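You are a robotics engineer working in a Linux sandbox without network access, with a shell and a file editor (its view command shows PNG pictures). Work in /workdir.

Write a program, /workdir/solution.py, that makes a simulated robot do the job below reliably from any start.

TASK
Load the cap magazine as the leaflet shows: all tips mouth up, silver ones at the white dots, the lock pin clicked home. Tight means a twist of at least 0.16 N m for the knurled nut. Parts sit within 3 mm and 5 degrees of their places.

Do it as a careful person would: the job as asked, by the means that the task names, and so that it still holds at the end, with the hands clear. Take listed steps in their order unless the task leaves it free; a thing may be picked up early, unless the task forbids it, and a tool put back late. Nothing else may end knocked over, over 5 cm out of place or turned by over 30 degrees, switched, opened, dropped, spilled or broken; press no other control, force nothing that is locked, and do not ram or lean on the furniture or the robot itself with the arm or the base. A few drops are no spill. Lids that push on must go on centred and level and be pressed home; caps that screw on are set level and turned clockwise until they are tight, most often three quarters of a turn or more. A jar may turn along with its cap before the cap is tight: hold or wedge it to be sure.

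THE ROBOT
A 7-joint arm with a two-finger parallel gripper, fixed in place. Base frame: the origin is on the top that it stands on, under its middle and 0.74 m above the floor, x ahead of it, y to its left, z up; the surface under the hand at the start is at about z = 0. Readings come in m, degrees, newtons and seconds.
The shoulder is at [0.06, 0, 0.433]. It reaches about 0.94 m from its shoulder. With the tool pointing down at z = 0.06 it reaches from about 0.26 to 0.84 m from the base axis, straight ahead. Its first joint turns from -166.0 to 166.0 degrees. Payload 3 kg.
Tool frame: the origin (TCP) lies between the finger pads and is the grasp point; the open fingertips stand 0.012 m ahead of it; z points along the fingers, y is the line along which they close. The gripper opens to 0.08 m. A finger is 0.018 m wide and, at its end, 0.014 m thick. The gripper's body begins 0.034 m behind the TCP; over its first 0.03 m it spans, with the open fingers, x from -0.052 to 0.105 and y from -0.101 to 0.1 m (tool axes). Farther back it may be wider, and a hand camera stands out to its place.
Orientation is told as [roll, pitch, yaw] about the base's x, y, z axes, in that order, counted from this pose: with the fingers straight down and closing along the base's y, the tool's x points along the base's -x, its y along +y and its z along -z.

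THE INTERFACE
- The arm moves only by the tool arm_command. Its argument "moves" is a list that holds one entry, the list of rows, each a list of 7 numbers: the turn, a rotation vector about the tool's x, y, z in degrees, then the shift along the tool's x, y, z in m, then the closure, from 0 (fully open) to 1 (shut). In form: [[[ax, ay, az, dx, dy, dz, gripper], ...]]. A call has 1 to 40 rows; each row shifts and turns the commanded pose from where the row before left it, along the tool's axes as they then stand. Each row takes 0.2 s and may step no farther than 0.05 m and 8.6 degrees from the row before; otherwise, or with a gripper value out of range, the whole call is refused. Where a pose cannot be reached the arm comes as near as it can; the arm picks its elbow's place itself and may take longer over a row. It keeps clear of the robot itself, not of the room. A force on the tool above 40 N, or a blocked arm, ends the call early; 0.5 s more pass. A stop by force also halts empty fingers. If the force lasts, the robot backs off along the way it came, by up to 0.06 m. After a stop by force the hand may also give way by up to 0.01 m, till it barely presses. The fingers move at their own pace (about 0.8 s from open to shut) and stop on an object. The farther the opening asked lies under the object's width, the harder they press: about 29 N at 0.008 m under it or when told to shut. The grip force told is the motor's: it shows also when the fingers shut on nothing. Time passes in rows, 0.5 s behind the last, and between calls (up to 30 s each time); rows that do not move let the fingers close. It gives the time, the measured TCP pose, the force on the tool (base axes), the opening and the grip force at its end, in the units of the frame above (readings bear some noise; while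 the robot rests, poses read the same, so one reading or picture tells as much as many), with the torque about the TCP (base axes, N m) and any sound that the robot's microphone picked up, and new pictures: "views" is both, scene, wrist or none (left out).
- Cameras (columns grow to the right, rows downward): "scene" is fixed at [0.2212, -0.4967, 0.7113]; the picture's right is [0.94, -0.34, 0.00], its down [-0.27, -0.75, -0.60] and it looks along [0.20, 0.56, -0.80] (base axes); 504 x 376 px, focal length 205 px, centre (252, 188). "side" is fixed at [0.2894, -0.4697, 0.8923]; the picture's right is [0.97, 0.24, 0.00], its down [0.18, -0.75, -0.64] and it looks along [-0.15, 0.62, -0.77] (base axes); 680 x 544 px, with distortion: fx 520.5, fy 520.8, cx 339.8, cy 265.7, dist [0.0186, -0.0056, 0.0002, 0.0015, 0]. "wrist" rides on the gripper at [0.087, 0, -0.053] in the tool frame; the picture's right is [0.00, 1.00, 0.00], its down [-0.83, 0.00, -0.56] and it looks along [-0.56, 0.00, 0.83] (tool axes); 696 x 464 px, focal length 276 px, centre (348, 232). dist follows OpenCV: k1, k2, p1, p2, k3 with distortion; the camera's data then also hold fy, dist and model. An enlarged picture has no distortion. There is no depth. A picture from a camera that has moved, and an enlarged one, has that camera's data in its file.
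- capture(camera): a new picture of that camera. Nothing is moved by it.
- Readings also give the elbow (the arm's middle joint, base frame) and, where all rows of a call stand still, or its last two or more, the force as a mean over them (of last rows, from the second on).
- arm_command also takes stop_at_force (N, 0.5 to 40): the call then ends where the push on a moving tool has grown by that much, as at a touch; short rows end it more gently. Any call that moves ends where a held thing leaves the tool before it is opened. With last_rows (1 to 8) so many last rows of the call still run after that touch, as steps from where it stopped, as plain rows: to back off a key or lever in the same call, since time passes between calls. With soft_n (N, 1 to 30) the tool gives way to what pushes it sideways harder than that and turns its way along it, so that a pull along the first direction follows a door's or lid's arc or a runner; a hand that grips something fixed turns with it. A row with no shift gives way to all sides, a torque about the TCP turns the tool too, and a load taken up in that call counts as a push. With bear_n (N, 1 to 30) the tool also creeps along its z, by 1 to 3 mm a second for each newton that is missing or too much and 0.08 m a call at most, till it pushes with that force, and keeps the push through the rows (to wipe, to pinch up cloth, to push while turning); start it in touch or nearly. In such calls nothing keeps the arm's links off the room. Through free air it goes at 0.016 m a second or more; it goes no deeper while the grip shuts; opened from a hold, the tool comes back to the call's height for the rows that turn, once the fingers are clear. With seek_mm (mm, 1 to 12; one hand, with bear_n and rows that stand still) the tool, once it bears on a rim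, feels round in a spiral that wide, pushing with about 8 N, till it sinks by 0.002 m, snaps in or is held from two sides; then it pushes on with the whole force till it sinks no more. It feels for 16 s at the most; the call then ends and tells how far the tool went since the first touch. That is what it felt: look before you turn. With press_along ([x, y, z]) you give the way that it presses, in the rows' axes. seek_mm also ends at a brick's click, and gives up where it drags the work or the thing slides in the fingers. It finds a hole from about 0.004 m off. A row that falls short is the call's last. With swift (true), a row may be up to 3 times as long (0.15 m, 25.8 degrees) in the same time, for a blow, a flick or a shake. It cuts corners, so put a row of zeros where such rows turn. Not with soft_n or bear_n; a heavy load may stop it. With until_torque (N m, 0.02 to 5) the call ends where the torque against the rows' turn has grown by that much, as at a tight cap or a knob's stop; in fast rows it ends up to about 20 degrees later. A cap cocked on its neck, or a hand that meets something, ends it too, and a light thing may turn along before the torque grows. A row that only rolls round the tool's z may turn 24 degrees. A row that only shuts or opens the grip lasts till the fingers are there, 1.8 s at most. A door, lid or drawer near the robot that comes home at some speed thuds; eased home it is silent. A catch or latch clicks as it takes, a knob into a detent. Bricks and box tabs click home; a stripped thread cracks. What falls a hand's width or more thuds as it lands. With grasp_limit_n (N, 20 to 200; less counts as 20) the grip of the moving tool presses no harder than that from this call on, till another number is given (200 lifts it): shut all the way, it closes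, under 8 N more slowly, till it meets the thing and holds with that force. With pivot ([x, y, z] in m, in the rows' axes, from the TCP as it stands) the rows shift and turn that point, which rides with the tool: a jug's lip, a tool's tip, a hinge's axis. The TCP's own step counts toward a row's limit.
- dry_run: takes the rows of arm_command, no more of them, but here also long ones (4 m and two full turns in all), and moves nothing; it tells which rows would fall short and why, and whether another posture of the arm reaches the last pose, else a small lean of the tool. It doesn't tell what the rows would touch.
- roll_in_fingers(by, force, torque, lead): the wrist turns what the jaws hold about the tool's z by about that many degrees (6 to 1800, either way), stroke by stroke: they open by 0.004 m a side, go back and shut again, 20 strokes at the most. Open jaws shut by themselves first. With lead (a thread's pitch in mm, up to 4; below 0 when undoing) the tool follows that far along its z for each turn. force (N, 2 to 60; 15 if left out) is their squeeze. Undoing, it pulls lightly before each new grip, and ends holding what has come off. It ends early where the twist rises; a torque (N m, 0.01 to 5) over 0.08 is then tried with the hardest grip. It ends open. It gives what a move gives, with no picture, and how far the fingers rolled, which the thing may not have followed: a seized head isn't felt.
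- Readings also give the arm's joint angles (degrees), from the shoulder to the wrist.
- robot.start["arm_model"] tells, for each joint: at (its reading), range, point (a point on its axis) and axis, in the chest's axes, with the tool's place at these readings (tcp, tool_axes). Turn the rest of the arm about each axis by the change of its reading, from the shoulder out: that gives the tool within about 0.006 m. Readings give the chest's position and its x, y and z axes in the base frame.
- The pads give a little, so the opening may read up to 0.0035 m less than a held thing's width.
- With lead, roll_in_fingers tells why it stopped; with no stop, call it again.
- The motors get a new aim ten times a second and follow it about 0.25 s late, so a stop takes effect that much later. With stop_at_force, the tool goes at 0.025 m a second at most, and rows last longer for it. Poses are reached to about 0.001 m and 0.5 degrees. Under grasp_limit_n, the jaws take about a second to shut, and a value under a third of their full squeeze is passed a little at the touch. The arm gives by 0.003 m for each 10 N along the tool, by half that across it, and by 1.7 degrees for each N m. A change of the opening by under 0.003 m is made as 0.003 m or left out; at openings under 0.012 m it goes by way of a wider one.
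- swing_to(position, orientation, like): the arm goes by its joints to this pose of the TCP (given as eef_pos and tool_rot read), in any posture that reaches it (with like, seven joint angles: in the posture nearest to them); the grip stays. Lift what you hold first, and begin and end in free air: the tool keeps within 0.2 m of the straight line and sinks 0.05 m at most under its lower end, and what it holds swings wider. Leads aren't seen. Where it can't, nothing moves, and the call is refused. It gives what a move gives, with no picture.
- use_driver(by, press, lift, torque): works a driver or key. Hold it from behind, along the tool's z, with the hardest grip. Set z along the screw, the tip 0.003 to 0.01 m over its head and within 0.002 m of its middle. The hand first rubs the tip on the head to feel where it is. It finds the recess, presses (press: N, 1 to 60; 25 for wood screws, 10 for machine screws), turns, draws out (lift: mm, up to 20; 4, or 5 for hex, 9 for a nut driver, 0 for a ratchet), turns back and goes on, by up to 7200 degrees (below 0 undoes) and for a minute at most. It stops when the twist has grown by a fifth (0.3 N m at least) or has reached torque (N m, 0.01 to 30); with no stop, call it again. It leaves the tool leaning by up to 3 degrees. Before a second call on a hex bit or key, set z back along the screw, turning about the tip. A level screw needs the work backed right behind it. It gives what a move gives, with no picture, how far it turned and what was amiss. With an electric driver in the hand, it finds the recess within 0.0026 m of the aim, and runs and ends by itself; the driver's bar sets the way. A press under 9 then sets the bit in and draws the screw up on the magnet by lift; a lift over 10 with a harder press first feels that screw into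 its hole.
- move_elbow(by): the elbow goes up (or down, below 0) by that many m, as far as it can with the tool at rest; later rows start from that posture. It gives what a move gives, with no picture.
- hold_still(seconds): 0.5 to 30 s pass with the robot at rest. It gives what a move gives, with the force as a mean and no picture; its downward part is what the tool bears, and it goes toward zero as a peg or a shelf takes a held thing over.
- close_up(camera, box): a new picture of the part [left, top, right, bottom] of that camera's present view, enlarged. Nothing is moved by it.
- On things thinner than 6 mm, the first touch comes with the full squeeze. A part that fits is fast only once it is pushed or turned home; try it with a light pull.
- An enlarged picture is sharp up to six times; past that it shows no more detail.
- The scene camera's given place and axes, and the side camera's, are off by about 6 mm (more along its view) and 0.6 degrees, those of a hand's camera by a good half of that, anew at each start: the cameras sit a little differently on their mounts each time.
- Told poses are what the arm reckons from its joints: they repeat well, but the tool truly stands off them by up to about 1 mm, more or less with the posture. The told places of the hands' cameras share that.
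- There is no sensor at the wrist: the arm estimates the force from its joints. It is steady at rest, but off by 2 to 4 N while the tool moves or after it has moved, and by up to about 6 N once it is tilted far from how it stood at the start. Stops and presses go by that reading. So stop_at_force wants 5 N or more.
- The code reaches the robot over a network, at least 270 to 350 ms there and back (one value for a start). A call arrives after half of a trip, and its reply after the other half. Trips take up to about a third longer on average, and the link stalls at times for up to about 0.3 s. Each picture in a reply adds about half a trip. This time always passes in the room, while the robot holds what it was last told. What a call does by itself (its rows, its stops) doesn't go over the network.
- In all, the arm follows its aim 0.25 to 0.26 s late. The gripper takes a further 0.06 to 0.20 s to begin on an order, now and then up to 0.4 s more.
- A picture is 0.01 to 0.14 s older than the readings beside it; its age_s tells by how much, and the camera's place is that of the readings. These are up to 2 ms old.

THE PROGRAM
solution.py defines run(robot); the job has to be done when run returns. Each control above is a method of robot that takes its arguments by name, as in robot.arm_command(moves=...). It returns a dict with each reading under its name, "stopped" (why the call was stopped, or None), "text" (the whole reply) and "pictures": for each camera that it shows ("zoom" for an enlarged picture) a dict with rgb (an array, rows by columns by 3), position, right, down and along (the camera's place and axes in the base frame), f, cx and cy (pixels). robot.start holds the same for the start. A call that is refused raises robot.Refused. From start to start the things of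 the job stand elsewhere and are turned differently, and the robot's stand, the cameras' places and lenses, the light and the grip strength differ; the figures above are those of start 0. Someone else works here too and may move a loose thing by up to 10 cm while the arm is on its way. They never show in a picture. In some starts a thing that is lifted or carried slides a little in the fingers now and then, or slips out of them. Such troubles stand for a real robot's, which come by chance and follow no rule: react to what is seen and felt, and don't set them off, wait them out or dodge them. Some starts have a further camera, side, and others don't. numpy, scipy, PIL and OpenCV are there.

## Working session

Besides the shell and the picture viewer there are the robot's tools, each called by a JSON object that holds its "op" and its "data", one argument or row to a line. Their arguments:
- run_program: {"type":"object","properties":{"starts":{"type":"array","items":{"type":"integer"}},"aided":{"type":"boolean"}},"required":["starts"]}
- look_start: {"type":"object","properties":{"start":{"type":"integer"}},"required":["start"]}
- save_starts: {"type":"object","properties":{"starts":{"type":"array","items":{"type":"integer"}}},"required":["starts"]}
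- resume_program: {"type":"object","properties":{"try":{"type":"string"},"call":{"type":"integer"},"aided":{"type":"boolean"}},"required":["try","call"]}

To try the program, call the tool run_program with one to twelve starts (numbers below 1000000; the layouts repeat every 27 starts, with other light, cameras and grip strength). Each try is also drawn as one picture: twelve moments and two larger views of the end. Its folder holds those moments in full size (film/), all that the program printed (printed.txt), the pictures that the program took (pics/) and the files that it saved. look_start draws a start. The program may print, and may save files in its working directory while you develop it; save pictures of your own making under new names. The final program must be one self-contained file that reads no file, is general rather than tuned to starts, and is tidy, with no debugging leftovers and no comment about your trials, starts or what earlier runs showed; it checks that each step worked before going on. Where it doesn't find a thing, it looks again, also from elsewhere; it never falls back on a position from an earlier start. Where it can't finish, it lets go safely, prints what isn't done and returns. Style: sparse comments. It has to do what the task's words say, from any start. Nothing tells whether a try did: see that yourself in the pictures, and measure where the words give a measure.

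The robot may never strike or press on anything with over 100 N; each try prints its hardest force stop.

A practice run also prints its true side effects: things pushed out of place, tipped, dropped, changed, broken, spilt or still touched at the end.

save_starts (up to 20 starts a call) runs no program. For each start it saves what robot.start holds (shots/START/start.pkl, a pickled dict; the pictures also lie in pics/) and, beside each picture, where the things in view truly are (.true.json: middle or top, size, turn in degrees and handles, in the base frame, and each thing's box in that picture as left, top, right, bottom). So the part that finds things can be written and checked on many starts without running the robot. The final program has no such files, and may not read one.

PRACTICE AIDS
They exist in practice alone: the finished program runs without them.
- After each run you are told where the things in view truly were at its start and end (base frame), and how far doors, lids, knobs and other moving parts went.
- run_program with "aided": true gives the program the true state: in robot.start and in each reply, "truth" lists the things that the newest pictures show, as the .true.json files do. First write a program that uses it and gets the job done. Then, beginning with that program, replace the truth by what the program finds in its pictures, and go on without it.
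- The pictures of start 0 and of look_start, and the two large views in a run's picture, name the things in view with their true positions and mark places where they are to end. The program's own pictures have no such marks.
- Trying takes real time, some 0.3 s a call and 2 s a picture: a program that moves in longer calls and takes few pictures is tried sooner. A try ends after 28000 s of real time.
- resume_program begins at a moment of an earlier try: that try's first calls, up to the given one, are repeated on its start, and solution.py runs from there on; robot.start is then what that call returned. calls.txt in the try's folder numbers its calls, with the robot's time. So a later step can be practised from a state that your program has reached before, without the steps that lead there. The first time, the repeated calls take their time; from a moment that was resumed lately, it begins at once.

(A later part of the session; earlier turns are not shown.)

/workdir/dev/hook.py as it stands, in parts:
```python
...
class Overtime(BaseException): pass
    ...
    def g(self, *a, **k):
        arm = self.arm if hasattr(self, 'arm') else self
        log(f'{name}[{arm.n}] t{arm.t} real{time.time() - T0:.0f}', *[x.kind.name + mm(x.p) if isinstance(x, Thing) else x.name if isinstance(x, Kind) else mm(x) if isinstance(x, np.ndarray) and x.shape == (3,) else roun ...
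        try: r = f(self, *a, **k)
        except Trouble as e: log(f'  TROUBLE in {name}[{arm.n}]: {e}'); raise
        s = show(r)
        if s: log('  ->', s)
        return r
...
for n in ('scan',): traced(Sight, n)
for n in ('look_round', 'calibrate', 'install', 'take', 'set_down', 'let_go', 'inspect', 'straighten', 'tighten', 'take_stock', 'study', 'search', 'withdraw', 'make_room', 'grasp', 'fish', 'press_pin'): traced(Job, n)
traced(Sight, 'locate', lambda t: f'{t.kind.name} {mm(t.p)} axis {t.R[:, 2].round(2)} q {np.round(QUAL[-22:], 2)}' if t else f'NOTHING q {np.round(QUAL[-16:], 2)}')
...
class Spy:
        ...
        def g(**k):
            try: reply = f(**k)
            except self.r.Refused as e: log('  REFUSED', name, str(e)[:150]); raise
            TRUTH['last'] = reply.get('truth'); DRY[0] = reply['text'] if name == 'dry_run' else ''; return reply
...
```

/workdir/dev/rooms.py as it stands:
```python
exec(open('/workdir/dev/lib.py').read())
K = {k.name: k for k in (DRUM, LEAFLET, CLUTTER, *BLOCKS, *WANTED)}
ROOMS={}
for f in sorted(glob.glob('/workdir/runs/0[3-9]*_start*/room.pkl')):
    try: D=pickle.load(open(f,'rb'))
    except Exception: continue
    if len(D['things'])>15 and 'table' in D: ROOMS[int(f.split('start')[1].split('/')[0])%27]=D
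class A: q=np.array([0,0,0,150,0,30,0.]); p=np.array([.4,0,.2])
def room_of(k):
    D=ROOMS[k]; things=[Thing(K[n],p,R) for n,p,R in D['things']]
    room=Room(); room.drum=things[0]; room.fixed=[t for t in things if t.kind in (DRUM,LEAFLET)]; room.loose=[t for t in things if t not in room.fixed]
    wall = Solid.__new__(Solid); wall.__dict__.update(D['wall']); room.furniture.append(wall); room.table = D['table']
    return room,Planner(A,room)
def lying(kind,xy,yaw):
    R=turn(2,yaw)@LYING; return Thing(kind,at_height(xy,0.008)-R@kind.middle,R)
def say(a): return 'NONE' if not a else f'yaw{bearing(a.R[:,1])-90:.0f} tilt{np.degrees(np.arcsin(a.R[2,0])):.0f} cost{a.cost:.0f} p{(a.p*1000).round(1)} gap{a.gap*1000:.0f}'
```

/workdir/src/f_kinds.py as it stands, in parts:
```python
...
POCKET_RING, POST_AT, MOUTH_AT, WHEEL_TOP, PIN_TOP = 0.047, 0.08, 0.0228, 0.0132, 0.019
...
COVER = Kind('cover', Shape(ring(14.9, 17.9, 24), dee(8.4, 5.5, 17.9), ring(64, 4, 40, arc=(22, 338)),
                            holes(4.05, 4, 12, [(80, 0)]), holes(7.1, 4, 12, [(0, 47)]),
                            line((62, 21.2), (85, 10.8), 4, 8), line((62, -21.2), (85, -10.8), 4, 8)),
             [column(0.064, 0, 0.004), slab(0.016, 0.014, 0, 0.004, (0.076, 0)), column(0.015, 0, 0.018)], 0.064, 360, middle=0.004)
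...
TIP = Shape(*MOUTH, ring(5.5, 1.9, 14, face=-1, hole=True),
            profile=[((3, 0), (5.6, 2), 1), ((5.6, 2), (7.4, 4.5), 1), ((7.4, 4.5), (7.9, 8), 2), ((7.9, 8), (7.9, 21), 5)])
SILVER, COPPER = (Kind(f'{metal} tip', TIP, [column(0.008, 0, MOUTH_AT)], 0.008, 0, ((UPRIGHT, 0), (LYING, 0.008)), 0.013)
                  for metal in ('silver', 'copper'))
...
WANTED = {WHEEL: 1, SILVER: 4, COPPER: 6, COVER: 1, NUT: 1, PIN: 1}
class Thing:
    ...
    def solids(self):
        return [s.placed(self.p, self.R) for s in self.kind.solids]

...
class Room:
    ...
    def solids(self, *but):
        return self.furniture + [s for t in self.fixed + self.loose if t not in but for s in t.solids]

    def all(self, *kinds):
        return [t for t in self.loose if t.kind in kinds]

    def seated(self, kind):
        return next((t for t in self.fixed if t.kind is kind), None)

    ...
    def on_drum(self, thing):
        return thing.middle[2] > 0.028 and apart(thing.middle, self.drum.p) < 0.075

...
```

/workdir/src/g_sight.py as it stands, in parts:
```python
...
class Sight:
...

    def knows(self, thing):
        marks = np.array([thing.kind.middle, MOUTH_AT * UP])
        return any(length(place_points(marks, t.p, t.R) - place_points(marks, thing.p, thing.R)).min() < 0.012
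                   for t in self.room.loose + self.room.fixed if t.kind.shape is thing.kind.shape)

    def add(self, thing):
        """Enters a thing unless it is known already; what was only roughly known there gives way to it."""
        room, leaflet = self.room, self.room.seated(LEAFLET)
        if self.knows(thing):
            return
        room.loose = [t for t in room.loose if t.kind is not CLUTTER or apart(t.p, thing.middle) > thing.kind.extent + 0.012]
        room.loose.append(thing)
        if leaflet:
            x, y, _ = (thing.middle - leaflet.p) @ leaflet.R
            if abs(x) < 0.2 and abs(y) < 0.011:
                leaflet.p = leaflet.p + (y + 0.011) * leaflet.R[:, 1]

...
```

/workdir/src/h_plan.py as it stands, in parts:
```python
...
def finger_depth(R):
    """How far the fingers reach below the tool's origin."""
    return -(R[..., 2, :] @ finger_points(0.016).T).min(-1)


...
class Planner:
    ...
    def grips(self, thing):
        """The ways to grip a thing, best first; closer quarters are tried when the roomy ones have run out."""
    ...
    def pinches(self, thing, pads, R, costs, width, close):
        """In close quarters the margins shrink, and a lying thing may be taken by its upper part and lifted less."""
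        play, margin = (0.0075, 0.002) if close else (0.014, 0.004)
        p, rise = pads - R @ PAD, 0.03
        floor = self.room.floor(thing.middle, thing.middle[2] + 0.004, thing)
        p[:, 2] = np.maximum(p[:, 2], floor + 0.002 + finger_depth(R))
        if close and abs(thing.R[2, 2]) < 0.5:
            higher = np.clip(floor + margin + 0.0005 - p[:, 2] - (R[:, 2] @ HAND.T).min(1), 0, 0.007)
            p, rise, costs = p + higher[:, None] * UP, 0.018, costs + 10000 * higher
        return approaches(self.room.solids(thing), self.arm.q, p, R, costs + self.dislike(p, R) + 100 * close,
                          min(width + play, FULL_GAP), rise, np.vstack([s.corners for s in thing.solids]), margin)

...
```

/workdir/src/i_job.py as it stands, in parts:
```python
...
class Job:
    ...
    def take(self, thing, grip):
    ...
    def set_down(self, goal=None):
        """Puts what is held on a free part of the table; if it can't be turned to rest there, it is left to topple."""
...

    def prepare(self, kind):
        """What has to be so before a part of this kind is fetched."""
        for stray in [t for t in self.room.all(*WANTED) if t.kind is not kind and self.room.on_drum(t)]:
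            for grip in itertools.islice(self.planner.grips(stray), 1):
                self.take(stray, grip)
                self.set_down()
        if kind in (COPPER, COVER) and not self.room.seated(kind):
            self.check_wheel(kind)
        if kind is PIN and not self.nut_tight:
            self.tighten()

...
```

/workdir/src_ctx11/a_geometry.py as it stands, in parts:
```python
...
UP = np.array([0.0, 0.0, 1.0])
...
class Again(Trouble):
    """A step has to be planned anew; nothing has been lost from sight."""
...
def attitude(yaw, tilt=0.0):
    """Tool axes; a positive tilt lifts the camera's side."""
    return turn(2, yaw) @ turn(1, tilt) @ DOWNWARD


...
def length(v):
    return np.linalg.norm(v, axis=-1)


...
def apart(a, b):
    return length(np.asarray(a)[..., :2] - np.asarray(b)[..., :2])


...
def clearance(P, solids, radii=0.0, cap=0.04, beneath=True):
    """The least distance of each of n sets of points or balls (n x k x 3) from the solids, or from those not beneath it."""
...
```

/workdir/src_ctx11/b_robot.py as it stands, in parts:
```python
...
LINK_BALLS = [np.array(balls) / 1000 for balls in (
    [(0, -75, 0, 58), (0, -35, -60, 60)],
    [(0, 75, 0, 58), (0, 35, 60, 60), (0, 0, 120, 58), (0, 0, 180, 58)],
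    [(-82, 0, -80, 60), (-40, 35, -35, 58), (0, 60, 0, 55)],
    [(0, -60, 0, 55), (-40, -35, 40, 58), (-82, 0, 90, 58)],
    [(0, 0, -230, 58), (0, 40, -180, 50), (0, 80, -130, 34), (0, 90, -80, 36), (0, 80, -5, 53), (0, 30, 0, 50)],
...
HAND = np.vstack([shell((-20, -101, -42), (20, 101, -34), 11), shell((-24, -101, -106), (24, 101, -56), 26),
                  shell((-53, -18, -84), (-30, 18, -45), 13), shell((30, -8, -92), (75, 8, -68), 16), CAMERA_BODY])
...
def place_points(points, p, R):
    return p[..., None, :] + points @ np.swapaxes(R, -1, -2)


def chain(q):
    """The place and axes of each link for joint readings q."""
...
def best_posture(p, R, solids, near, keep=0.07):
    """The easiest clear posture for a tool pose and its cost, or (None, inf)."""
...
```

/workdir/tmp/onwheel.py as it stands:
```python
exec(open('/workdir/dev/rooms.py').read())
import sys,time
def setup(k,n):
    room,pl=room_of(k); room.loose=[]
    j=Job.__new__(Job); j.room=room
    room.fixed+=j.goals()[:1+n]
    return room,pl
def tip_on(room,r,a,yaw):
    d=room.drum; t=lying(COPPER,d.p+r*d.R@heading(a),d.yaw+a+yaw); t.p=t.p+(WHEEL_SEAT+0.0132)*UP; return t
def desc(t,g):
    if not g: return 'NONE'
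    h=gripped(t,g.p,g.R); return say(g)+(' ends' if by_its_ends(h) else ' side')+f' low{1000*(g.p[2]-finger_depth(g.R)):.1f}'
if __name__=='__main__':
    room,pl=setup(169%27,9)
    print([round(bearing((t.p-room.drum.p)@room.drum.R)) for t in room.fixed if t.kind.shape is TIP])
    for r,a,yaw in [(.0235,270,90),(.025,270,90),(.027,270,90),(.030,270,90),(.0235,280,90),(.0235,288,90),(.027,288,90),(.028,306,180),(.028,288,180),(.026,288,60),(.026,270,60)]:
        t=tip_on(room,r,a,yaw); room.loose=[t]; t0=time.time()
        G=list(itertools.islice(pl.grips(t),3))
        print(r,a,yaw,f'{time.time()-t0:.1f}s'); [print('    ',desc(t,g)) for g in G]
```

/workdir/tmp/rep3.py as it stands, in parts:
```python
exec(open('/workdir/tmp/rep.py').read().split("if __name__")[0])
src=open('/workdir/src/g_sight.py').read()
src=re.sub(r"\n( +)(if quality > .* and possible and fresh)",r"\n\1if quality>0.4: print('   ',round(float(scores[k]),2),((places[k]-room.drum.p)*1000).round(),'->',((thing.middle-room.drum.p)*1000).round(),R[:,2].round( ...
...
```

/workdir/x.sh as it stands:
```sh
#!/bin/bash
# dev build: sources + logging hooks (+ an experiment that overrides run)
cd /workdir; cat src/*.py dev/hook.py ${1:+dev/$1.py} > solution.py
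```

```bash
cd /workdir && for s in 168 177 179; do echo == $s; grep -A8 "^press_pin" runs/070_start$s/log.txt | cut -c1-200; grep -B12 "^press_pin" runs/070_start$s/log.txt | grep -i "snap" | cut -c1-160; done; for s in 168 177 179 170; do echo == $s; grep -v "^  fit\|^scan\|^identify\|swing split\|^seated\|^drift" runs/070_start$s/log.txt | grep -A400 "DROPPED" | grep -E "DROPPED|^tip_on_wheel|-> (silver|copper) tip \[|TROUBLE in (install|grasp)" | cut -c1-100 | head -40; done
```

```text
== 168
press_pin[1209] t1829.3 real835
  come[1210] to [274.3, 220.3, 86.3] yaw-200 tilt0 cost22 way [0.0, 0.0, 35.0] q [  81.   14.  -20.  164.   60.    5. -158.]
  posture is [  59.8   22.8    2.2  157.5   78.6   -0.8 -176.8]
  [1214] t1839.6 [273.5, 220.3, 85.2] F [0.1, -1.9, 1.9] gap 0.0 stopped in row 15: FORCE; 
withdraw[1216] t1842.3 real842
END real 844
  [1204] t1822.8 [282.8, 219.5, 70.0] F [-2.4, -2.5, 17.4] gap 14.7 heard: snap
== 177
press_pin[1289] t2086.5 real956
  come[1290] to [274.7, 220.2, 86.3] yaw-200 tilt0 cost22 way [0.0, 0.0, 35.0] q [  81.   14.  -20.  164.   59.    5. -158.]
  posture is [  60.4   22.5    1.3  157.5   79.    -0.3 -177.3]
  [1294] t2097.1 [275.2, 220.3, 85.9] F [-2.3, 2.2, 3.8] gap 0.0 stopped in row 15: FORCE; 
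withdraw[1296] t2100.0 real961
END real 963
  [1284] t2079.3 [281.6, 219.0, 69.0] F [-3.6, -4.6, 17.7] gap 14.6 heard: snap
== 179
press_pin[1622] t2350.9 real1175
  come[1623] to [420.6, 31.3, 86.3] yaw-220 tilt0 cost16 way [0.0, 0.0, 35.0] q [  17.   15.   -7.  160.   19.    6. -149.]
  [1627] t2361.1 [421.4, 31.8, 85.8] F [-1.1, -0.2, -1.3] gap 0.0 stopped in row 16: FORCE; 
withdraw[1629] t2364.1 real1182
END real 1183
  [1617] t2344.8 [425.0, 25.4, 70.5] F [-0.6, 1.0, 0.5] gap 14.7 heard: snap | stopped in row 7: FORCE; 
== 168
DROPPED ON PURPOSE 2
  TROUBLE in install[146]: test drop
  -> silver tip [459.5, 287.3, 8.0] axis [ 0.18 -0.98 -0.  ] q [0.29 0.32 0.36 0.23 0.27 0.38 0.   0
  TROUBLE in grasp[239]: the arm does not reach that pose
  TROUBLE in install[239]: the arm does not reach that pose
  TROUBLE in install[276]: the silver tip needs another grip
  TROUBLE in grasp[314]: the arm does not reach that pose
  TROUBLE in install[314]: the arm does not reach that pose
  TROUBLE in grasp[316]: the arm does not reach that pose
  TROUBLE in install[316]: the arm does not reach that pose
  TROUBLE in grasp[318]: the arm does not reach that pose
  TROUBLE in install[318]: the arm does not reach that pose
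DROPPED ON PURPOSE 6
  TROUBLE in install[435]: test drop
tip_on_wheel[503] t672.8 real266 wheel[274.0, 300.3, 26.0]
  -> copper tip [309.7, 305.4, 47.2] axis [0.07 1.   0.  ]
DROPPED ON PURPOSE 9
  TROUBLE in install[653]: test drop
tip_on_wheel[721] t966.5 real373 wheel[274.0, 300.3, 26.0]
  -> copper tip [252.9, 314.3, 47.2] axis [0.05 1.   0.  ]
  TROUBLE in install[758]: a part slipped out of the fingers
  -> copper tip [93.1, 264.0, 8.0] axis [-0.65 -0.76 -0.  ] q [0.36 0.28 0.34 0.55 0.23 0.12 0.48 0.
  TROUBLE in install[878]: the copper tip needs another grip
  TROUBLE in install[929]: a tip leans in its pocket
  TROUBLE in install[1167]: the pin needs another grip
== 177
DROPPED ON PURPOSE 2
  TROUBLE in install[218]: test drop
tip_on_wheel[289] t388.0 real147 wheel[274.7, 300.2, 26.0]
  -> silver tip [304.4, 320.8, 47.2] axis [0.39 0.92 0.  ]
DROPPED ON PURPOSE 6
  TROUBLE in install[493]: test drop
tip_on_wheel[560] t769.4 real282 wheel[274.7, 300.2, 26.0]
  -> copper tip [310.1, 307.1, 47.2] axis [0.15 0.99 0.  ]
  -> copper tip [311.4, 319.6, 47.6] axis [-0.2  -0.97 -0.15] q [0.2  0.38 0.22 0.18 0.21 0.2  0.26 
  TROUBLE in install[613]: the copper tip needs another grip
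  TROUBLE in grasp[735]: the copper tip is no longer where it was
  TROUBLE in install[735]: the copper tip is no longer where it was
  -> copper tip [192.0, 545.6, 8.0] axis [-0.94 -0.35 -0.  ] q [0.32 0.29 0.36 0.41 0.37 0.59 0.44 0
DROPPED ON PURPOSE 9
  TROUBLE in install[811]: test drop
tip_on_wheel[877] t1241.3 real474 wheel[274.7, 300.2, 26.0]
  -> copper tip [251.7, 266.5, 50.5] axis [ 0.58 -0.68 -0.44] q [0.12 0.44 0.22 0.31 0.14 0.25 0.23 
  TROUBLE in install[927]: the copper tip needs another grip
  TROUBLE in install[1004]: the copper tip needs another grip
  TROUBLE in install[1042]: the copper tip needs another grip
== 179
DROPPED ON PURPOSE 2
  TROUBLE in install[151]: test drop
tip_on_wheel[216] t277.8 real108 wheel[477.2, 87.8, 26.0]
  -> silver tip [522.3, 79.6, 47.2] axis [ 0.13 -0.99  0.  ]
  TROUBLE in install[307]: the silver tip slipped out of the fingers
  TROUBLE in grasp[351]: the silver tip is no longer where it was
  TROUBLE in install[351]: the silver tip is no longer where it was
  -> silver tip [195.6, -55.4, 4.9] axis [-0.15 -0.33  0.93] q [0.55 0.54 0.45 0.53 0.41 0.47 0.3  0
  TROUBLE in install[440]: a tip leans in its pocket
  TROUBLE in grasp[534]: the copper tip was not gripped well
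  TROUBLE in install[534]: the copper tip was not gripped well
  -> copper tip [556.3, 305.3, 8.0] axis [-0.05 -1.   -0.  ] q [0.25 0.3  0.42 0.08 0.52 0.51 0.75 0
  TROUBLE in install[597]: the copper tip slipped out of the fingers
  TROUBLE in install[647]: the arm was stopped on its way (the held thing left the tool; the command
  -> copper tip [576.1, 209.4, 8.0] axis [ 0.92  0.39 -0.  ] q [0.43 0.32 0.31 0.62 0.23 0.28 0.23 0
  TROUBLE in grasp[697]: the copper tip is no longer where it was
  TROUBLE in install[697]: the copper tip is no longer where it was
  -> copper tip [678.4, 313.2, 4.8] axis [ 0.09 -0.3   0.95] q [0.13 0.58 0.26 0.19 0.55 0.1  0.46 0
  TROUBLE in install[762]: the arm was stopped on its way (the held thing left the tool; the command
  -> copper tip [648.9, 150.3, 8.0] axis [-0.12 -0.99 -0.  ] q [0.25 0.23 0.23 0.33 0.37 0.43 0.13 0
DROPPED ON PURPOSE 6
  TROUBLE in install[835]: test drop
tip_on_wheel[899] t1127.1 real476 wheel[477.2, 87.8, 26.0]
  -> copper tip [500.5, 97.0, 47.2] axis [0.11 0.99 0.  ]
DROPPED ON PURPOSE 9
  TROUBLE in install[1044]: test drop
tip_on_wheel[1106] t1418.1 real657 wheel[477.2, 87.8, 26.0]
  -> copper tip [450.5, 92.8, 47.2] axis [0.73 0.69 0.  ]
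  TROUBLE in install[1148]: the copper tip needs another grip
  TROUBLE in grasp[1197]: the copper tip has shifted
  TROUBLE in install[1197]: the copper tip has shifted
  TROUBLE in install[1431]: the pin needs another grip
  TROUBLE in install[1461]: the pin has slid in the fingers
  TROUBLE in install[1480]: the pin needs another grip
  TROUBLE in install[1501]: the arm was stopped on its way (the held thing left the tool; the comman
  TROUBLE in install[1588]: the pin needs another grip
== 170
DROPPED ON PURPOSE 2
  TROUBLE in install[155]: test drop
  -> silver tip [370.3, 251.7, 8.0] axis [0.72 0.69 0.  ] q [0.68 0.68 0.81 0.78 0.36 0.42 0.69 0.11
  TROUBLE in install[298]: the silver tip slipped out of the fingers
  -> silver tip [372.0, 256.3, 1.4] axis [-0.63 -0.01  0.78] q [0.34 0.   0.2  0.2  0.31 0.18 0.44 0
DROPPED ON PURPOSE 6
  TROUBLE in install[454]: test drop
tip_on_wheel[523] t700.5 real269 wheel[275.7, 200.3, 26.0]
  -> copper tip [305.3, 195.1, 47.2] axis [0.01 1.   0.  ]
  TROUBLE in grasp[539]: the copper tip was not gripped well
  TROUBLE in install[539]: the copper tip was not gripped well
tip_on_wheel[608] t811.1 real319 wheel[275.7, 200.3, 26.0]
  -> copper tip [300.2, 187.9, 47.2] axis [-0.41  0.91  0.  ]
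DROPPED ON PURPOSE 9
  TROUBLE in install[755]: test drop
tip_on_wheel[822] t1117.2 real435 wheel[275.7, 200.3, 26.0]
  -> copper tip [273.4, 164.9, 47.2] axis [ 0.9  -0.44  0.  ]
  TROUBLE in install[1061]: no copper tip can be taken
tip_on_wheel[1128] t1696.7 real860 wheel[275.7, 200.3, 26.0]
  -> copper tip [274.4, 164.8, 47.2] axis [ 0.91 -0.42  0.  ]
  TROUBLE in install[1326]: no copper tip can be taken
tip_on_wheel[1391] t2213.9 real1227 wheel[275.7, 200.3, 26.0]
  -> copper tip [274.4, 164.8, 47.2] axis [ 0.91 -0.42  0.  ]
  TROUBLE in install[1590]: no copper tip can be taken
tip_on_wheel[1655] t2729.5 real1564 wheel[275.7, 200.3, 26.0]
  -> copper tip [274.4, 164.8, 47.2] axis [ 0.91 -0.42  0.  ]
  -> copper tip [284.1, 164.4, 60.3] axis [-0.72  0.13 -0.68] q [0.45 0.38 0.32 0.43 0.44 0.19 0.33 
  TROUBLE in grasp[1690]: the copper tip is no longer where it was
  TROUBLE in install[1690]: the copper tip is no longer where it was
tip_on_wheel[1756] t2897.3 real1664 wheel[275.7, 200.3, 26.0]
  -> copper tip [274.4, 164.8, 47.2] axis [ 0.91 -0.42  0.  ]
  -> copper tip [284.2, 160.7, 47.2] axis [-0.92  0.4  -0.  ] q [0.37 0.31 0.53 0.3  0.27 0.39 0.32 
  TROUBLE in grasp[1779]: the copper tip was not gripped well
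  TROUBLE in install[1779]: the copper tip was not gripped well
tip_on_wheel[1844] t3032.4 real1740 wheel[275.7, 200.3, 26.0]
  -> copper tip [274.4, 164.8, 47.2] axis [ 0.91 -0.42  0.  ]
```

```bash
cd /workdir && grep -n "40 N\|above" runs/070_start170/log.txt | cut -c1-260 | head; grep -v "^  fit\|^scan\|^identify\|swing split\|^seated\|^drift\|^study\|^locate\|NOTHING q" runs/070_start170/log.txt | sed -n '/^tip_on_wheel\[1756/,/the copper tip slipped/p' | cut -c1-190 | head -90
```

```text
2255:  [2247] t3812.8 [481.3, -199.0, 15.4] F [-1.2, -2.0, 0.8] gap 30.0 stopped in row 9: the force on the tool passed its limit at 40 N (the readings are from after the stop); the commanded pose is now the measured one
tip_on_wheel[1756] t2897.3 real1664 wheel[275.7, 200.3, 26.0]
  -> [0.1, -0.2, 1.5] q0.71
  -> copper tip [274.4, 164.8, 47.2] axis [ 0.91 -0.42  0.  ]
  -> copper tip [284.2, 160.7, 47.2] axis [-0.92  0.4  -0.  ] q [0.37 0.31 0.53 0.3  0.27 0.39 0.32 0.16 0.38 0.37 0.59 0.17 0.21 0.44 0.2  0.   0.16 0.28 0.33 0.   0.5  0.5 ]
install[1768] t2912.0 real1681 copper tip[261.2, 155.6, 26.0]
take[1768] t2912.0 real1693 copper tip[284.2, 160.7, 47.2] 
grasp[1768] t2912.0 real1693 copper tip[284.2, 160.7, 47.2] 
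  come[1769] to [277.0, 162.3, 55.8] yaw-30 tilt52 cost282 way [60.0, 0.0, 35.0] q [ 19.  30.  -4. 140.  42.  61.   7.]
  [1777] t2949.4 [277.9, 161.6, 60.6] F [-1.0, 0.4, -1.9] gap 24.0 stopped in row 5: FORCE; 
  [1778] t2950.9 [278.3, 161.6, 60.2] F [-0.4, 0.6, -1.8] gap 24.0 stopped in row 4: FORCE; 
  TROUBLE in grasp[1779]: the copper tip was not gripped well
  TROUBLE in take[1779]: the copper tip was not gripped well
  TROUBLE in install[1779]: the copper tip was not gripped well
take_stock[1779] t2953.4 real1704
inspect[1781] t2956.0 real1705
  -> [-0.0, -0.1, 1.5] q0.73
  -> [290.4, 155.5, 26.0] yaw0.0 q0.90
  -> [313.6, 227.8, 26.0] yaw0.0 q0.90
  -> [290.1, 244.8, 26.0] yaw0.0 q0.90
  -> [228.5, 200.1, 26.0] yaw0.0 q0.83
  -> [313.7, 172.9, 26.0] yaw0.0 q0.91
  -> [322.6, 200.3, 26.0] yaw0.0 q0.91
  -> [261.3, 245.4, 26.0] yaw0.0 q0.93
  -> [237.6, 228.1, 26.0] yaw0.0 q0.92
  -> [238.1, 172.4, 26.0] yaw0.0 q0.88
  -> NOT SEEN q0.47
survey[1794] real1711
  -> long block
  -> nut
  -> cover
  -> square block
  -> pin block
  -> pin
  missing ['copper tip'] loose 6 offset [ 0.08  0.9   1.81  0.2  -0.09  0.12] at [86.3, 0.1, -53.5]
search[1842] t3026.7 real1739 copper tip
tip_on_wheel[1844] t3032.4 real1740 wheel[275.7, 200.3, 26.0]
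  -> [0.1, -0.2, 1.5] q0.71
  -> copper tip [274.4, 164.8, 47.2] axis [ 0.91 -0.42  0.  ]
install[2049] t3487.2 real2064 copper tip[261.2, 155.6, 26.0]
fish[2049] t3487.2 real2064 copper tip
make_room[2049] t3487.2 real2064 copper tip
  TROUBLE in install[2049]: no copper tip can be taken
take_stock[2049] t3487.2 real2064
inspect[2050] t3498.4 real2067
  -> [-0.2, -0.2, 1.5] q0.72
  -> [290.2, 155.4, 26.0] yaw0.0 q0.91
  -> [313.5, 227.7, 26.0] yaw0.0 q0.89
  -> [289.9, 244.7, 26.0] yaw0.0 q0.90
  -> [228.2, 200.0, 26.0] yaw0.0 q0.79
  -> [313.5, 172.8, 26.0] yaw0.0 q0.90
  -> [322.4, 200.3, 26.0] yaw0.0 q0.91
  -> [261.0, 245.3, 26.0] yaw0.0 q0.92
  -> [237.3, 228.0, 26.0] yaw0.0 q0.90
  -> [237.8, 172.3, 26.0] yaw0.0 q0.84
  -> NOT SEEN q0.52
survey[2064] real2077
  -> long block
  -> nut
  -> cover
  -> square block
  -> pin block
  -> pin
  missing ['copper tip'] loose 6 offset [ 0.08  0.9   1.81  0.2  -0.09  0.12] at [86.3, 0.1, -53.5]
search[2112] t3572.4 real2112 copper tip
tip_on_wheel[2114] t3578.1 real2114 wheel[275.7, 200.3, 26.0]
  -> [0.1, -0.2, 1.5] q0.72
  -> copper tip [274.5, 164.8, 47.2] axis [ 0.91 -0.41  0.  ]
  -> copper tip [286.7, 159.3, 52.4] axis [-0.84  0.4  -0.37] q [0.56 0.59 0.41 0.5  0.4  0.41 0.26 0.31 0.28 0.28 0.29 0.39 0.4  0.1  0.22 0.34 0.24 0.08 0.23 0.31 0.39 0.  ]
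install[2152] t3659.7 real2191 copper tip[261.2, 155.6, 26.0]
take[2152] t3659.7 real2203 copper tip[286.7, 159.3, 52.4] 
grasp[2152] t3659.7 real2203 copper tip[286.7, 159.3, 52.4] 
  come[2153] to [275.7, 161.1, 54.4] yaw-49 tilt46 cost161 way [0.0, 0.0, 35.0] q [ 18.  19.   1. 158.  65.  47.   4.]
  hold[2172] copper tip moved [0.5, -0.1, 3.3] turned [ 0.   2.6 -0. ] now [-3.0, -0.1, 9.9] q0.11/0.40 gap 14.8
set_down[2172] t3714.6 real2225 copper tip[261.2, 155.6, 26.0]
  hold[2174] copper tip moved [0.0, -0.1, -0.5] turned [-0.   0.1  0. ] now [-3.0, -0.3, 9.4] q0.42/0.42 gap 14.8
  come[2174] to [483.0, -200.0, 19.2] yaw-180 tilt48 cost40 way [0.0, 0.0, 35.0] q [-30.  31.   0. 139. 145.  40.   7.]
  hold[2180] copper tip moved [0.1, 0.0, 0.1] turned [0.  0.3 0. ] now [-3.0, -0.2, 9.5] q0.37/0.37 gap 14.8
let_go[2188] t3736.9 real2238 
  TROUBLE in set_down[2191]: the copper tip has to be found again
  TROUBLE in install[2191]: the copper tip has to be found again
take_stock[2191] t3741.3 real2239
inspect[2193] t3743.8 real2240
  -> [-0.1, -0.5, 1.5] q0.74
  -> [290.5, 155.1, 26.0] yaw0.0 q0.93
  -> [314.0, 227.5, 26.0] yaw0.0 q0.88
  -> [290.3, 244.7, 26.0] yaw0.0 q0.87
  -> [228.6, 200.1, 26.0] yaw0.0 q0.72
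  -> [313.8, 172.1, 26.0] yaw0.0 q0.92
  -> [322.9, 199.5, 26.0] yaw0.0 q0.89
  -> [261.5, 244.8, 26.0] yaw0.0 q0.91
```

```bash
cd /workdir && sed -n 2243,2268p runs/070_start170/log.txt | cut -c1-230
```

```text
  -> copper tip
  missing [] loose 7 offset [ 0.08  0.9   1.81  0.2  -0.09  0.12] at [86.3, 0.1, -53.5]
study[2225] t3774.1 real2264 copper tip [490.4, -196.9, 8.0] 0.025
locate[2234] t3789.5 real2270  copper tip [490.4, -196.9, 8.0] 0.025
  fit[2228] copper tip pitch90 q0.93 [502.1, -197.7, 8.0] yaw-178.6 tint [-0.08  1.44 -0.03] | copper tip d0.9 yaw91.0 tilt90 z-0.001
  -> copper tip [502.1, -197.7, 8.0] axis [-1.   -0.02 -0.  ] q [0.22 0.32 0.21 0.2  0.66 0.83 0.95 0.84 0.5  0.61 0.44 0.57 0.47 0.51 0.63 0.52 0.33 0.5  0.35 0.28 0.93 0.93]
search[2234] t3789.5 real2273 copper tip
install[2234] t3789.5 real2273 copper tip[260.9, 155.7, 26.0]
take[2234] t3789.5 real2274 copper tip[502.1, -197.7, 8.0] 
grasp[2234] t3789.5 real2274 copper tip[502.1, -197.7, 8.0] 
  come[2235] to [480.5, -198.2, 15.2] yaw-179 tilt46 cost42 way [0.0, 0.0, 35.0] q [-30.  33.   1. 138. 144.  38.   7.]
  fit[2239] copper tip pitch90 q0.94 [502.3, -197.5, 8.0] yaw-178.2 tint [-0.13  1.41 -0.03] | copper tip d0.7 yaw91.0 tilt90 z-0.001
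  [2247] t3812.8 [481.3, -199.0, 15.4] F [-1.2, -2.0, 0.8] gap 30.0 stopped in row 9: the force on the tool passed its limit at 40 N (the readings are from after the stop); the commanded pose is now the measured one
  [2252] t3819.1 [479.9, -198.4, 72.8] F [0.4, -1.4, 0.4] gap 0.0 stopped in row 5: the held thing left the tool; the commanded pose is now the measured one
  TROUBLE in take[2253]: the copper tip slipped out of the fingers
  TROUBLE in install[2253]: the copper tip slipped out of the fingers
take_stock[2253] t3820.4 real2283
inspect[2254] t3821.7 real2284
drift[2257] t3828.6 real2286 wheel[275.7, 200.3, 26.0]
  fit[2258] wheel pitch0 q0.80 [275.6, 199.7, 26.0] yaw-90.3 tint [-0.7   0.46 -0.04] | pocket wheel d0.7 yaw-91.0 tilt0 z0.026
  -> [-0.1, -0.3, 1.5] q0.74
seated[2258] t3828.6 real2286 silver tip[289.9, 155.5, 26.0]
  fit[2259] tip pitch0 q0.90 [290.3, 155.1, 26.0] yaw0.0 tint [ 0.4   0.4  -0.02] | silver tip d0.3 yaw-152.0 tilt0 z0.026
  -> [290.3, 155.1, 26.0] yaw0.0 q0.90
seated[2259] t3828.6 real2287 silver tip[313.9, 227.7, 26.0]
  fit[2260] tip pitch0 q0.89 [313.9, 227.5, 26.0] yaw0.0 tint [ 0.29  0.35 -0.01] | silver tip d1.1 yaw71.0 tilt0 z0.026
```

```bash
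cd /workdir && python3 - <<'E'
s=open('src/g_sight.py').read()
a=s.index("    def knows(self, thing):"); b=s.index("    def add(self, thing):")
s=s[:a]+'''    def knows(self, thing):
        """Whether a known thing of its shape has the same middle or the same mouth."""
        def same(t):
            marks = np.array([t.kind.middle] + [MOUTH_AT * UP] * int(abs(t.R[:, 2] @ thing.R[:, 2]) > 0.4))
            return length(place_points(marks, t.p, t.R) - place_points(marks, thing.p, thing.R)).min() < 0.012

        return any(same(t) for t in self.room.loose + self.room.fixed if t.kind.shape is thing.kind.shape)

'''+s[b:]
open('src/g_sight.py','w').write(s)
E
sed -n '/^def chain/,$p' src/b_robot.py | head -90; python3 - <<'E'
exec(open('/workdir/dev/rooms.py').read())
room,pl=room_of(170%27)
R=attitude(-179,46); p=np.array([.4813,-.199,.0154])
q,_=best_posture(p,R,room.furniture,np.array([-30,33,1,138,144,38,7.]))
print(q)
L=chain(q)
for i,b in enumerate(LINK_BALLS):
    pp,RR=L[i] if len(L)==7 else L[i]
    c=pp+b[:,:3]@RR.T; print(i,(c*1000).round().tolist(),((c[:,2]-b[:,3])*1000).round())
print(place_points(HAND,p,R)[:,2].min())
E
```

```text
def chain(q):
    """The place and axes of each link for joint readings q."""
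    R1 = turn(2, q[..., 0])
    R2 = R1 @ turn(1, q[..., 1])
    R3 = R2 @ turn(2, q[..., 2])
    R4 = R3 @ turn(1, q[..., 3])
    R5 = R4 @ turn(2, q[..., 4])
    R6 = R5 @ turn(1, q[..., 5])
    elbow = SHOULDER + R3 @ UPPER_ARM
    wrist = elbow + R4 @ FOREARM
    shoulder = np.broadcast_to(SHOULDER, elbow.shape)
    return [(shoulder, R1), (shoulder, R2), (elbow, R3), (elbow, R4), (wrist, R5), (wrist, R6),
            (wrist + R6 @ WRIST_TO_TOOL, R6 @ turn(2, q[..., 6]))]


def postures(p, R, q7=np.arange(-203.0, 116.0, 3.0)):
    """The elbow-up postures that put the tool at this pose, one for each feasible last-joint angle."""
    R6 = R @ turn(2, -q7)
    d = p - R6 @ WRIST_TO_TOOL - SHOULDER
    a, b = length(UPPER_ARM), length(FOREARM)
    found = []
    with np.errstate(invalid='ignore'):
        q4 = np.degrees(np.arccos((length(d) ** 2 - a * a - b * b) / (2 * a * b))) + angle_between(UPPER_ARM, FOREARM)
        v4 = turn(1, -q4) @ UPPER_ARM + FOREARM
        v6 = np.einsum('nij,ni->nj', R6, d)
        roll = np.degrees(np.arcsin(-v6[:, 1] / v4[:, 0]))
        for q5 in (roll, wrap(180 - roll)):
            q6 = wrap(np.degrees(np.arctan2(v4[:, 0] * np.cos(np.radians(q5)), v4[:, 2])
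                                 - np.arctan2(v6[:, 0], v6[:, 2])))
            R3 = R6 @ turn(1, -q6) @ turn(2, -q5) @ turn(1, -q4)
            for s in (1, -1):
                found.append(np.stack([bearing(s * R3[:, :, 2]), s * np.degrees(np.arccos(R3[:, 2, 2])),
                                       bearing(s * R3[:, 2] * [-1, 1, 0]), q4, q5, q6, q7], 1))
    q = np.vstack(found)
    return q[(joint_room(q) > 2) & (abs(q[:, 2]) < 110) & (q[:, 3] > 30)]


def joint_room(q):
    return np.minimum(q - LIMITS[:, 0], LIMITS[:, 1] - q).min(-1)


def arm_clearance(q, solids):
    """How far each posture keeps from the arm itself and from the solids."""
    balls = np.concatenate([place_points(b[:, :3], *link) for b, link in zip(LINK_BALLS, chain(q))], 1)
    i, j = BALL_PAIRS
    own = (length(balls[:, i] - balls[:, j]) - BALL_RADII[i] - BALL_RADII[j]).min(1)
    return own, clearance(balls[:, OUTER_BALLS], solids, BALL_RADII[OUTER_BALLS])


def best_posture(p, R, solids, near, keep=0.07):
    """The easiest clear posture for a tool pose and its cost, or (None, inf)."""
    q = postures(p, R)
    if not len(q):
        return None, np.inf
    own, room = arm_clearance(q, solids)
    room = np.minimum(own + 0.005, room)
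    cost = (0.12 * abs(q[:, 2]) + 0.06 * abs(q[:, 4]) + keep * length(q - near)
            + 1.5 * np.maximum(18 - joint_room(q), 0) + 0.8 * np.maximum(55 - q[:, 3], 0) + 600 * (0.04 - room))
    cost[room < 0.004] = np.inf
    k = cost.argmin()
    return (q[k], cost[k]) if np.isfinite(cost[k]) else (None, np.inf)


def route(start, goal, points, solids, rng):
    """Postures from start to goal, joined by straight joint moves that keep the arm and the tool's points clear."""
    def state(q):
        p, R = chain(q)[-1]
        own, room = arm_clearance(q, solids)
        return p, own, np.minimum(room, clearance(place_points(points, p, R), solids))

    ends, own_at_ends, room_at_ends = state(np.array([start, goal]))

    def clear(q):
        p, own, room = state(q)
        need = (room_at_ends - 0.002 + 0.15 * length(p[:, None] - ends)).min(1)
        return (room > np.minimum(need, 0.02)) & (own > min(0, own_at_ends.min()) - 0.001)

    def passable(a, b):
        q = np.linspace(a, b, int(abs(b - a) @ LEVERS / 0.012) + 3)[1:-1]
        return clear(q[len(q) % 5 // 2::5]).all() and clear(q).all()

    if passable(start, goal):
        return [goal]
    vias = [best_posture(p + h * UP, R, solids, q, 0.5)[0]
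            for q in (start, goal) for p, R in [chain(q)[-1]] for h in (0.04, 0.1, 0.18, 0.3)]
    scattered = (start + rng.uniform(-0.1, 1.1, (400, 1)) * (goal - start) + [0, -8, 0, -12, 0, 0, 0]
                 + rng.normal(size=(400, 7)) * rng.uniform(0.2, 1, (400, 1)) * [25, 20, 20, 25, 30, 25, 40])
    vias = np.vstack([q for q in vias if q is not None] + [scattered[joint_room(scattered) > 3]])
    nodes = np.vstack([start, goal, vias[clear(vias)][:90]])
    cost = length((nodes[:, None] - nodes) * LEVERS) + 0.15
[-28.4334  44.4998  -1.661  132.0535 146.5794  43.6835   4.    ]
0 [[24.0, -66.0, 433.0], [43.0, -31.0, 373.0]] [375. 313.]
1 [[96.0, 66.0, 433.0], [114.0, 11.0, 476.0], [134.0, -40.0, 519.0], [171.0, -60.0, 561.0]] [375. 416. 461. 503.]
2 [[206.0, -79.0, 601.0], [277.0, -79.0, 603.0], [335.0, -83.0, 599.0]] [541. 545. 544.]
3 [[276.0, -188.0, 602.0], [324.0, -188.0, 564.0], [380.0, -180.0, 516.0]] [547. 506. 458.]
4 [[384.0, -183.0, 452.0], [388.0, -226.0, 404.0], [393.0, -268.0, 356.0], [396.0, -280.0, 307.0], [398.0, -274.0, 231.0], [395.0, -224.0, 224.0]] [394. 354. 322. 271. 178. 174.]
5 [[393.0, -189.0, 222.0], [362.0, -198.0, 190.0], [307.0, -202.0, 184.0], [343.0, -201.0, 149.0]] [172. 140. 134. 101.]
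6 [[384.0, -201.0, 109.0], [390.0, -131.0, 102.0], [405.0, -278.0, 90.0], [431.0, -125.0, 63.0], [434.0, -275.0, 63.0], [499.0, -199.0, 127.0], [407.0, -200.0, 31.0]] [ 61.  74.  64.  27.  27. 101.   5.]
0.008534617252706371
```

```bash
cd /workdir && sed -n 752,758p runs/070_start170/calls.txt; python3 dev/mkr.py 070_start170 10
```

```text
752 1029.7 s arm_command
753 1031.4 s arm_command
754 1032.7 s hold_still
755 1034.5 s arm_command
756 1035.8 s hold_still
757 1037.1 s arm_command
758 1039.4 s swing_to
```

{"op": "resume_program", "data": {
  "try": "070_start170",
  "call": 755,
  "aided": true
}}

```text
start 170: the program ran to its end; ended at 2093 s after 573 calls; force stops 0; side effects: none; picture: runs/071_start170/film.png
truly, at the start (base frame, m): pocket wheel middle [0.116, 0.371, 0.013], turned -36.0 degrees; copper tip middle [0.09, 0.506, 0.012], turned 175.0 degrees; copper tip middle [0.17, 0.491, 0.012], turned -105.0 degrees; copper tip middle [0.274, 0.496, 0.016], turned -93.0 degrees; copper tip middle [0.138, 0.622, 0.012], turned -138.0 degrees; copper tip middle [0.314, 0.494, 0.016], turned -93.0 degrees; copper tip middle [0.316, 0.534, 0.016], turned -93.0 degrees; silver tip middle [0.276, -0.176, 0.012], turned -86.0 degrees; silver tip middle [0.376, -0.182, 0.012], turned 31.0 degrees; silver tip middle [0.372, -0.087, 0.012], turned -79.0 degrees; drum cover middle [0.218, 0.008, 0.009], turned -159.0 degrees; knurled nut middle [0.395, 0.515, 0.008], turned 53.0 degrees; lock pin middle [0.408, 0.12, 0.008], turned -126.0 degrees; copper tip block middle [0.275, 0.516, 0.008], turned -93.0 degrees
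truly, at the end (base frame, m): pocket wheel middle [0.275, 0.2, 0.039], turned -90.0 degrees; copper tip middle [0.26, 0.156, 0.038], turned -102.0 degrees; copper tip middle [0.236, 0.228, 0.038], turned -95.0 degrees; copper tip middle [0.322, 0.2, 0.038], turned -42.0 degrees; copper tip middle [0.236, 0.173, 0.038], turned -58.0 degrees; copper tip middle [0.312, 0.172, 0.038], turned 41.0 degrees; copper tip middle [0.261, 0.245, 0.038], turned -13.0 degrees; silver tip middle [0.313, 0.227, 0.038], turned 70.0 degrees; silver tip middle [0.29, 0.244, 0.038], turned -24.0 degrees; silver tip middle [0.289, 0.155, 0.038], turned -157.0 degrees; silver tip middle [0.228, 0.2, 0.038], turned -41.0 degrees; drum cover middle [0.276, 0.186, 0.06], turned -89.0 degrees; knurled nut middle [0.275, 0.2, 0.077], turned -79.0 degrees; lock pin middle [0.275, 0.12, 0.054], turned 36.0 degrees; pin block middle [0.36, 0.03, 0.011], turned -90.0 degrees; leaflet middle [0.565, 0.129, 0.133], turned -95.0 degrees
Trying again: the copper tip needs another grip.
Trying again: the copper tip slipped out of the fingers.
Trying again: the pin needs another grip.
```

```bash
cd /workdir && cat > tmp/ow2.py <<'E'
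exec(open('/workdir/tmp/onwheel.py').read().split("if __name__")[0])
rng=np.random.default_rng(int(sys.argv[1])); n=0
ring_=np.array([(0.008*np.cos(a),0.008*np.sin(a),z) for a in np.radians(np.arange(0,360,20)) for z in np.linspace(0.005,0.0228,6)]+[(0,0,0)])
while n<22:
    k=int(rng.choice([7,8,10,15,17])); seated=int(rng.integers(5,10)); room,pl=setup(k,seated)
    r,a,yaw=rng.uniform(.022,.04),rng.uniform(0,360),rng.uniform(0,360)
    t=tip_on(room,r,a,yaw)
    if clearance(place_points(ring_,t.p,t.R)[None]+0.0005*UP,room.solids())[0]<-0.0002: continue
    n+=1; room.loose=[t]; g=next(pl.grips(t),None); s=f'{seated} r{r*1000:.0f} yaw{yaw%180:.0f} '+desc(t,g).split('gap')[-1]+(f' cost{g.cost:.0f}' if g else '')
    if not g or g.p[2]-finger_depth(g.R)>0.044:
        fixed=room.fixed
        for o in sorted([x for x in fixed if x.kind.shape is TIP],key=lambda x:apart(x.p,t.middle))[:2]:
            room.fixed=[x for x in fixed if x is not o]; g=next(pl.grips(t),None); s+=' || '+desc(t,g).split('gap')[-1]+(f' cost{g.cost:.0f}' if g else '')
    print(s,flush=True)
E
(python3 tmp/ow2.py 0 > tmp/a0.txt 2>&1 & python3 tmp/ow2.py 1 > tmp/a1.txt 2>&1; wait); sort -k2 tmp/a0.txt tmp/a1.txt
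```

```text
6 r25 yaw112 30 side low41.2 cost133
7 r26 yaw152 30 side low41.2 cost55
9 r26 yaw26 24 side low46.5 cost260 || 30 side low41.2 cost84 || 24 side low46.5 cost256
9 r26 yaw61 30 ends low41.2 cost375
8 r26 yaw76 37 ends low41.2 cost162
6 r26 yaw81 37 ends low41.2 cost275
5 r27 yaw19 24 side low41.2 cost196
9 r27 yaw50 30 ends low46.5 cost349 || 37 ends low41.2 cost179 || 24 side low42.8 cost254
7 r28 yaw122 24 side low41.2 cost273
7 r28 yaw159 24 side low41.2 cost257
6 r28 yaw28 24 side low42.8 cost242
6 r28 yaw64 30 side low41.2 cost108
9 r28 yaw71 24 side low46.5 cost309 || 30 side low41.2 cost123 || 37 ends low41.2 cost240
8 r29 yaw1 24 side low41.2 cost151
5 r29 yaw123 30 side low41.2 cost86
8 r29 yaw173 30 side low41.2 cost154
7 r29 yaw73 24 side low46.5 cost282 || 30 side low41.2 cost163 || 24 side low42.8 cost261
5 r29 yaw94 24 side low42.8 cost298
8 r30 yaw146 24 side low41.2 cost265
6 r30 yaw147 30 side low41.2 cost122
6 r30 yaw164 30 side low41.2 cost106
6 r30 yaw22 30 side low41.2 cost85
8 r30 yaw48 37 ends low41.2 cost172
8 r31 yaw103 24 side low41.2 cost246
5 r31 yaw103 37 ends low41.2 cost169
5 r31 yaw48 30 side low41.2 cost97
9 r32 yaw152 24 side low41.2 cost221
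9 r33 yaw133 37 ends low41.2 cost176
7 r33 yaw52 30 side low41.2 cost56
5 r34 yaw73 37 ends low41.2 cost256
5 r35 yaw10 30 side low41.2 cost103
5 r35 yaw112 37 ends low41.2 cost253
5 r35 yaw168 30 side low41.2 cost68
5 r37 yaw103 30 side low41.2 cost115
7 r38 yaw129 30 side low41.2 cost106
5 r38 yaw165 30 side low41.2 cost153
7 r39 yaw0 24 side low41.2 cost199
7 r39 yaw1 24 side low41.2 cost277
8 r39 yaw139 30 side low41.2 cost129
5 r39 yaw42 30 side low41.2 cost47
8 r39 yaw89 30 side low41.2 cost171
5 r40 yaw116 30 side low41.2 cost90
8 r40 yaw166 30 side low41.2 cost159
6 r40 yaw70 37 ends low41.2 cost133
```

```bash
cd /workdir && python3 - <<'E'
s=open('src/h_plan.py').read()
a="        if close and abs(thing.R[2, 2]) < 0.5:\n"
assert s.count(a)==1
s=s.replace(a,"        if close and abs(thing.R[2, 2]) < 0.5 and not self.room.on_drum(thing):\n")
open('src/h_plan.py','w').write(s)
s=open('src/i_job.py').read()
a=s.index("    def prepare(self, kind):"); b=s.index("        if kind in (COPPER, COVER) and not self.room.seated(kind):")
s=s[:a]+'''    def unload_beside(self, stray):
        """Takes out the nearest of the seated tips that keep the fingers from a part on the wheel."""
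        room = self.room
        tips = [t for t in room.fixed if t.kind.shape is TIP and apart(t.p, stray.middle) < 0.04]
        for tip in sorted(tips, key=lambda t: apart(t.p, stray.middle)):
            for grip in itertools.islice(self.planner.grips(tip), 1):
                room.fixed.remove(tip)
                room.loose.append(tip)
                self.take(tip, grip)
                self.set_down()
                raise Again(f'the {stray.kind.name} lies between the seated tips')

    def prepare(self, kind):
        """What has to be so before a part of this kind is fetched."""
        for stray in [t for t in self.room.all(*WANTED) if self.room.on_drum(t)]:
            grip = next(self.planner.grips(stray), None)
            if not grip:
                self.unload_beside(stray)
            elif stray.kind is not kind:
                self.take(stray, grip)
                self.set_down()
'''+s[b:]
open('src/i_job.py','w').write(s)
E
sed -i "s/'fish', 'press_pin')/'fish', 'press_pin', 'unload_beside')/" dev/hook.py
sed -i 's/room.fixed=\[x for x in fixed if x is not o\]; g=/room.fixed=fixed; s+=" OUT"+str(bool(next(pl.grips(o),None))); room.fixed=[x for x in fixed if x is not o]; g=/' tmp/ow2.py
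(python3 tmp/ow2.py 0 > tmp/a0.txt 2>&1 & python3 tmp/ow2.py 1 > tmp/a1.txt 2>&1; wait); sort -k2 tmp/a0.txt tmp/a1.txt | grep -v "^. r.. yaw[0-9]* 3[07] .... low41.2 cost[0-9]*$"
```

```text
9 r26 yaw26 24 side low41.2 cost310
5 r27 yaw19 24 side low41.2 cost196
7 r28 yaw122 24 side low41.2 cost273
7 r28 yaw159 24 side low41.2 cost245
6 r28 yaw28 24 side low41.2 cost249
8 r29 yaw1 24 side low41.2 cost151
5 r29 yaw94 24 side low41.2 cost298
8 r30 yaw146 24 side low41.2 cost265
8 r31 yaw103 24 side low41.2 cost246
9 r32 yaw152 24 side low41.2 cost217
7 r39 yaw0 24 side low41.2 cost199
7 r39 yaw1 24 side low41.2 cost277
```

```bash
cd /workdir && python3 - <<'E'
s=open('src/i_job.py').read()
a="""            if not grip:
                self.unload_beside(stray)
            elif stray.kind is not kind:
"""
assert s.count(a)==1
s=s.replace(a,"""            if not grip or grip.cost > 330:
                self.unload_beside(stray)
            if grip and stray.kind is not kind:
""")
open('src/i_job.py','w').write(s)
E
cat > dev/forceun.py <<'E'
def before(job):
    prepare = job.prepare; left = [2]
    def first(kind):
        strays = [t for t in job.room.all(*WANTED) if job.room.on_drum(t)]
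        if strays and left[0]:
            left[0] -= 1; job.unload_beside(strays[0])
        return prepare(kind)
    job.prepare = first
E
python3 dev/mkr.py 070_start170 10 forceun
```

```text
(no output)
```

{"op": "resume_program", "data": {
  "try": "070_start170",
  "call": 755,
  "aided": true
}}

```text
start 170: the program ran to its end; ended at 2105 s after 584 calls; force stops 0; side effects: none; picture: runs/072_start170/film.png
truly, at the start (base frame, m): pocket wheel middle [0.116, 0.371, 0.013], turned -36.0 degrees; copper tip middle [0.09, 0.506, 0.012], turned 175.0 degrees; copper tip middle [0.17, 0.491, 0.012], turned -105.0 degrees; copper tip middle [0.274, 0.496, 0.016], turned -93.0 degrees; copper tip middle [0.138, 0.622, 0.012], turned -138.0 degrees; copper tip middle [0.314, 0.494, 0.016], turned -93.0 degrees; copper tip middle [0.316, 0.534, 0.016], turned -93.0 degrees; silver tip middle [0.276, -0.176, 0.012], turned -86.0 degrees; silver tip middle [0.376, -0.182, 0.012], turned 31.0 degrees; silver tip middle [0.372, -0.087, 0.012], turned -79.0 degrees; drum cover middle [0.218, 0.008, 0.009], turned -159.0 degrees; knurled nut middle [0.395, 0.515, 0.008], turned 53.0 degrees; lock pin middle [0.408, 0.12, 0.008], turned -126.0 degrees; copper tip block middle [0.275, 0.516, 0.008], turned -93.0 degrees
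truly, at the end (base frame, m): pocket wheel middle [0.275, 0.2, 0.039], turned -90.0 degrees; copper tip middle [0.26, 0.156, 0.038], turned -74.0 degrees; copper tip middle [0.236, 0.228, 0.038], turned -95.0 degrees; copper tip middle [0.322, 0.2, 0.038], turned -42.0 degrees; copper tip middle [0.237, 0.173, 0.038], turned -57.0 degrees; copper tip middle [0.312, 0.172, 0.038], turned 41.0 degrees; copper tip middle [0.261, 0.245, 0.038], turned -13.0 degrees; silver tip middle [0.313, 0.227, 0.038], turned 70.0 degrees; silver tip middle [0.29, 0.244, 0.038], turned -24.0 degrees; silver tip middle [0.289, 0.155, 0.038], turned -157.0 degrees; silver tip middle [0.228, 0.2, 0.038], turned -41.0 degrees; drum cover middle [0.275, 0.186, 0.06], turned -90.0 degrees; knurled nut middle [0.275, 0.2, 0.077], turned -82.0 degrees; lock pin middle [0.275, 0.12, 0.054], turned 36.0 degrees; pin block middle [0.36, 0.03, 0.011], turned -90.0 degrees; leaflet middle [0.565, 0.129, 0.133], turned -95.0 degrees
Trying again: the copper tip needs another grip.
Trying again: the arm was stopped on its way (the held thing left the tool; the commanded pose is now the measured one).
Trying again: the copper tip needs another grip.
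Trying again: the pin needs another grip.
```

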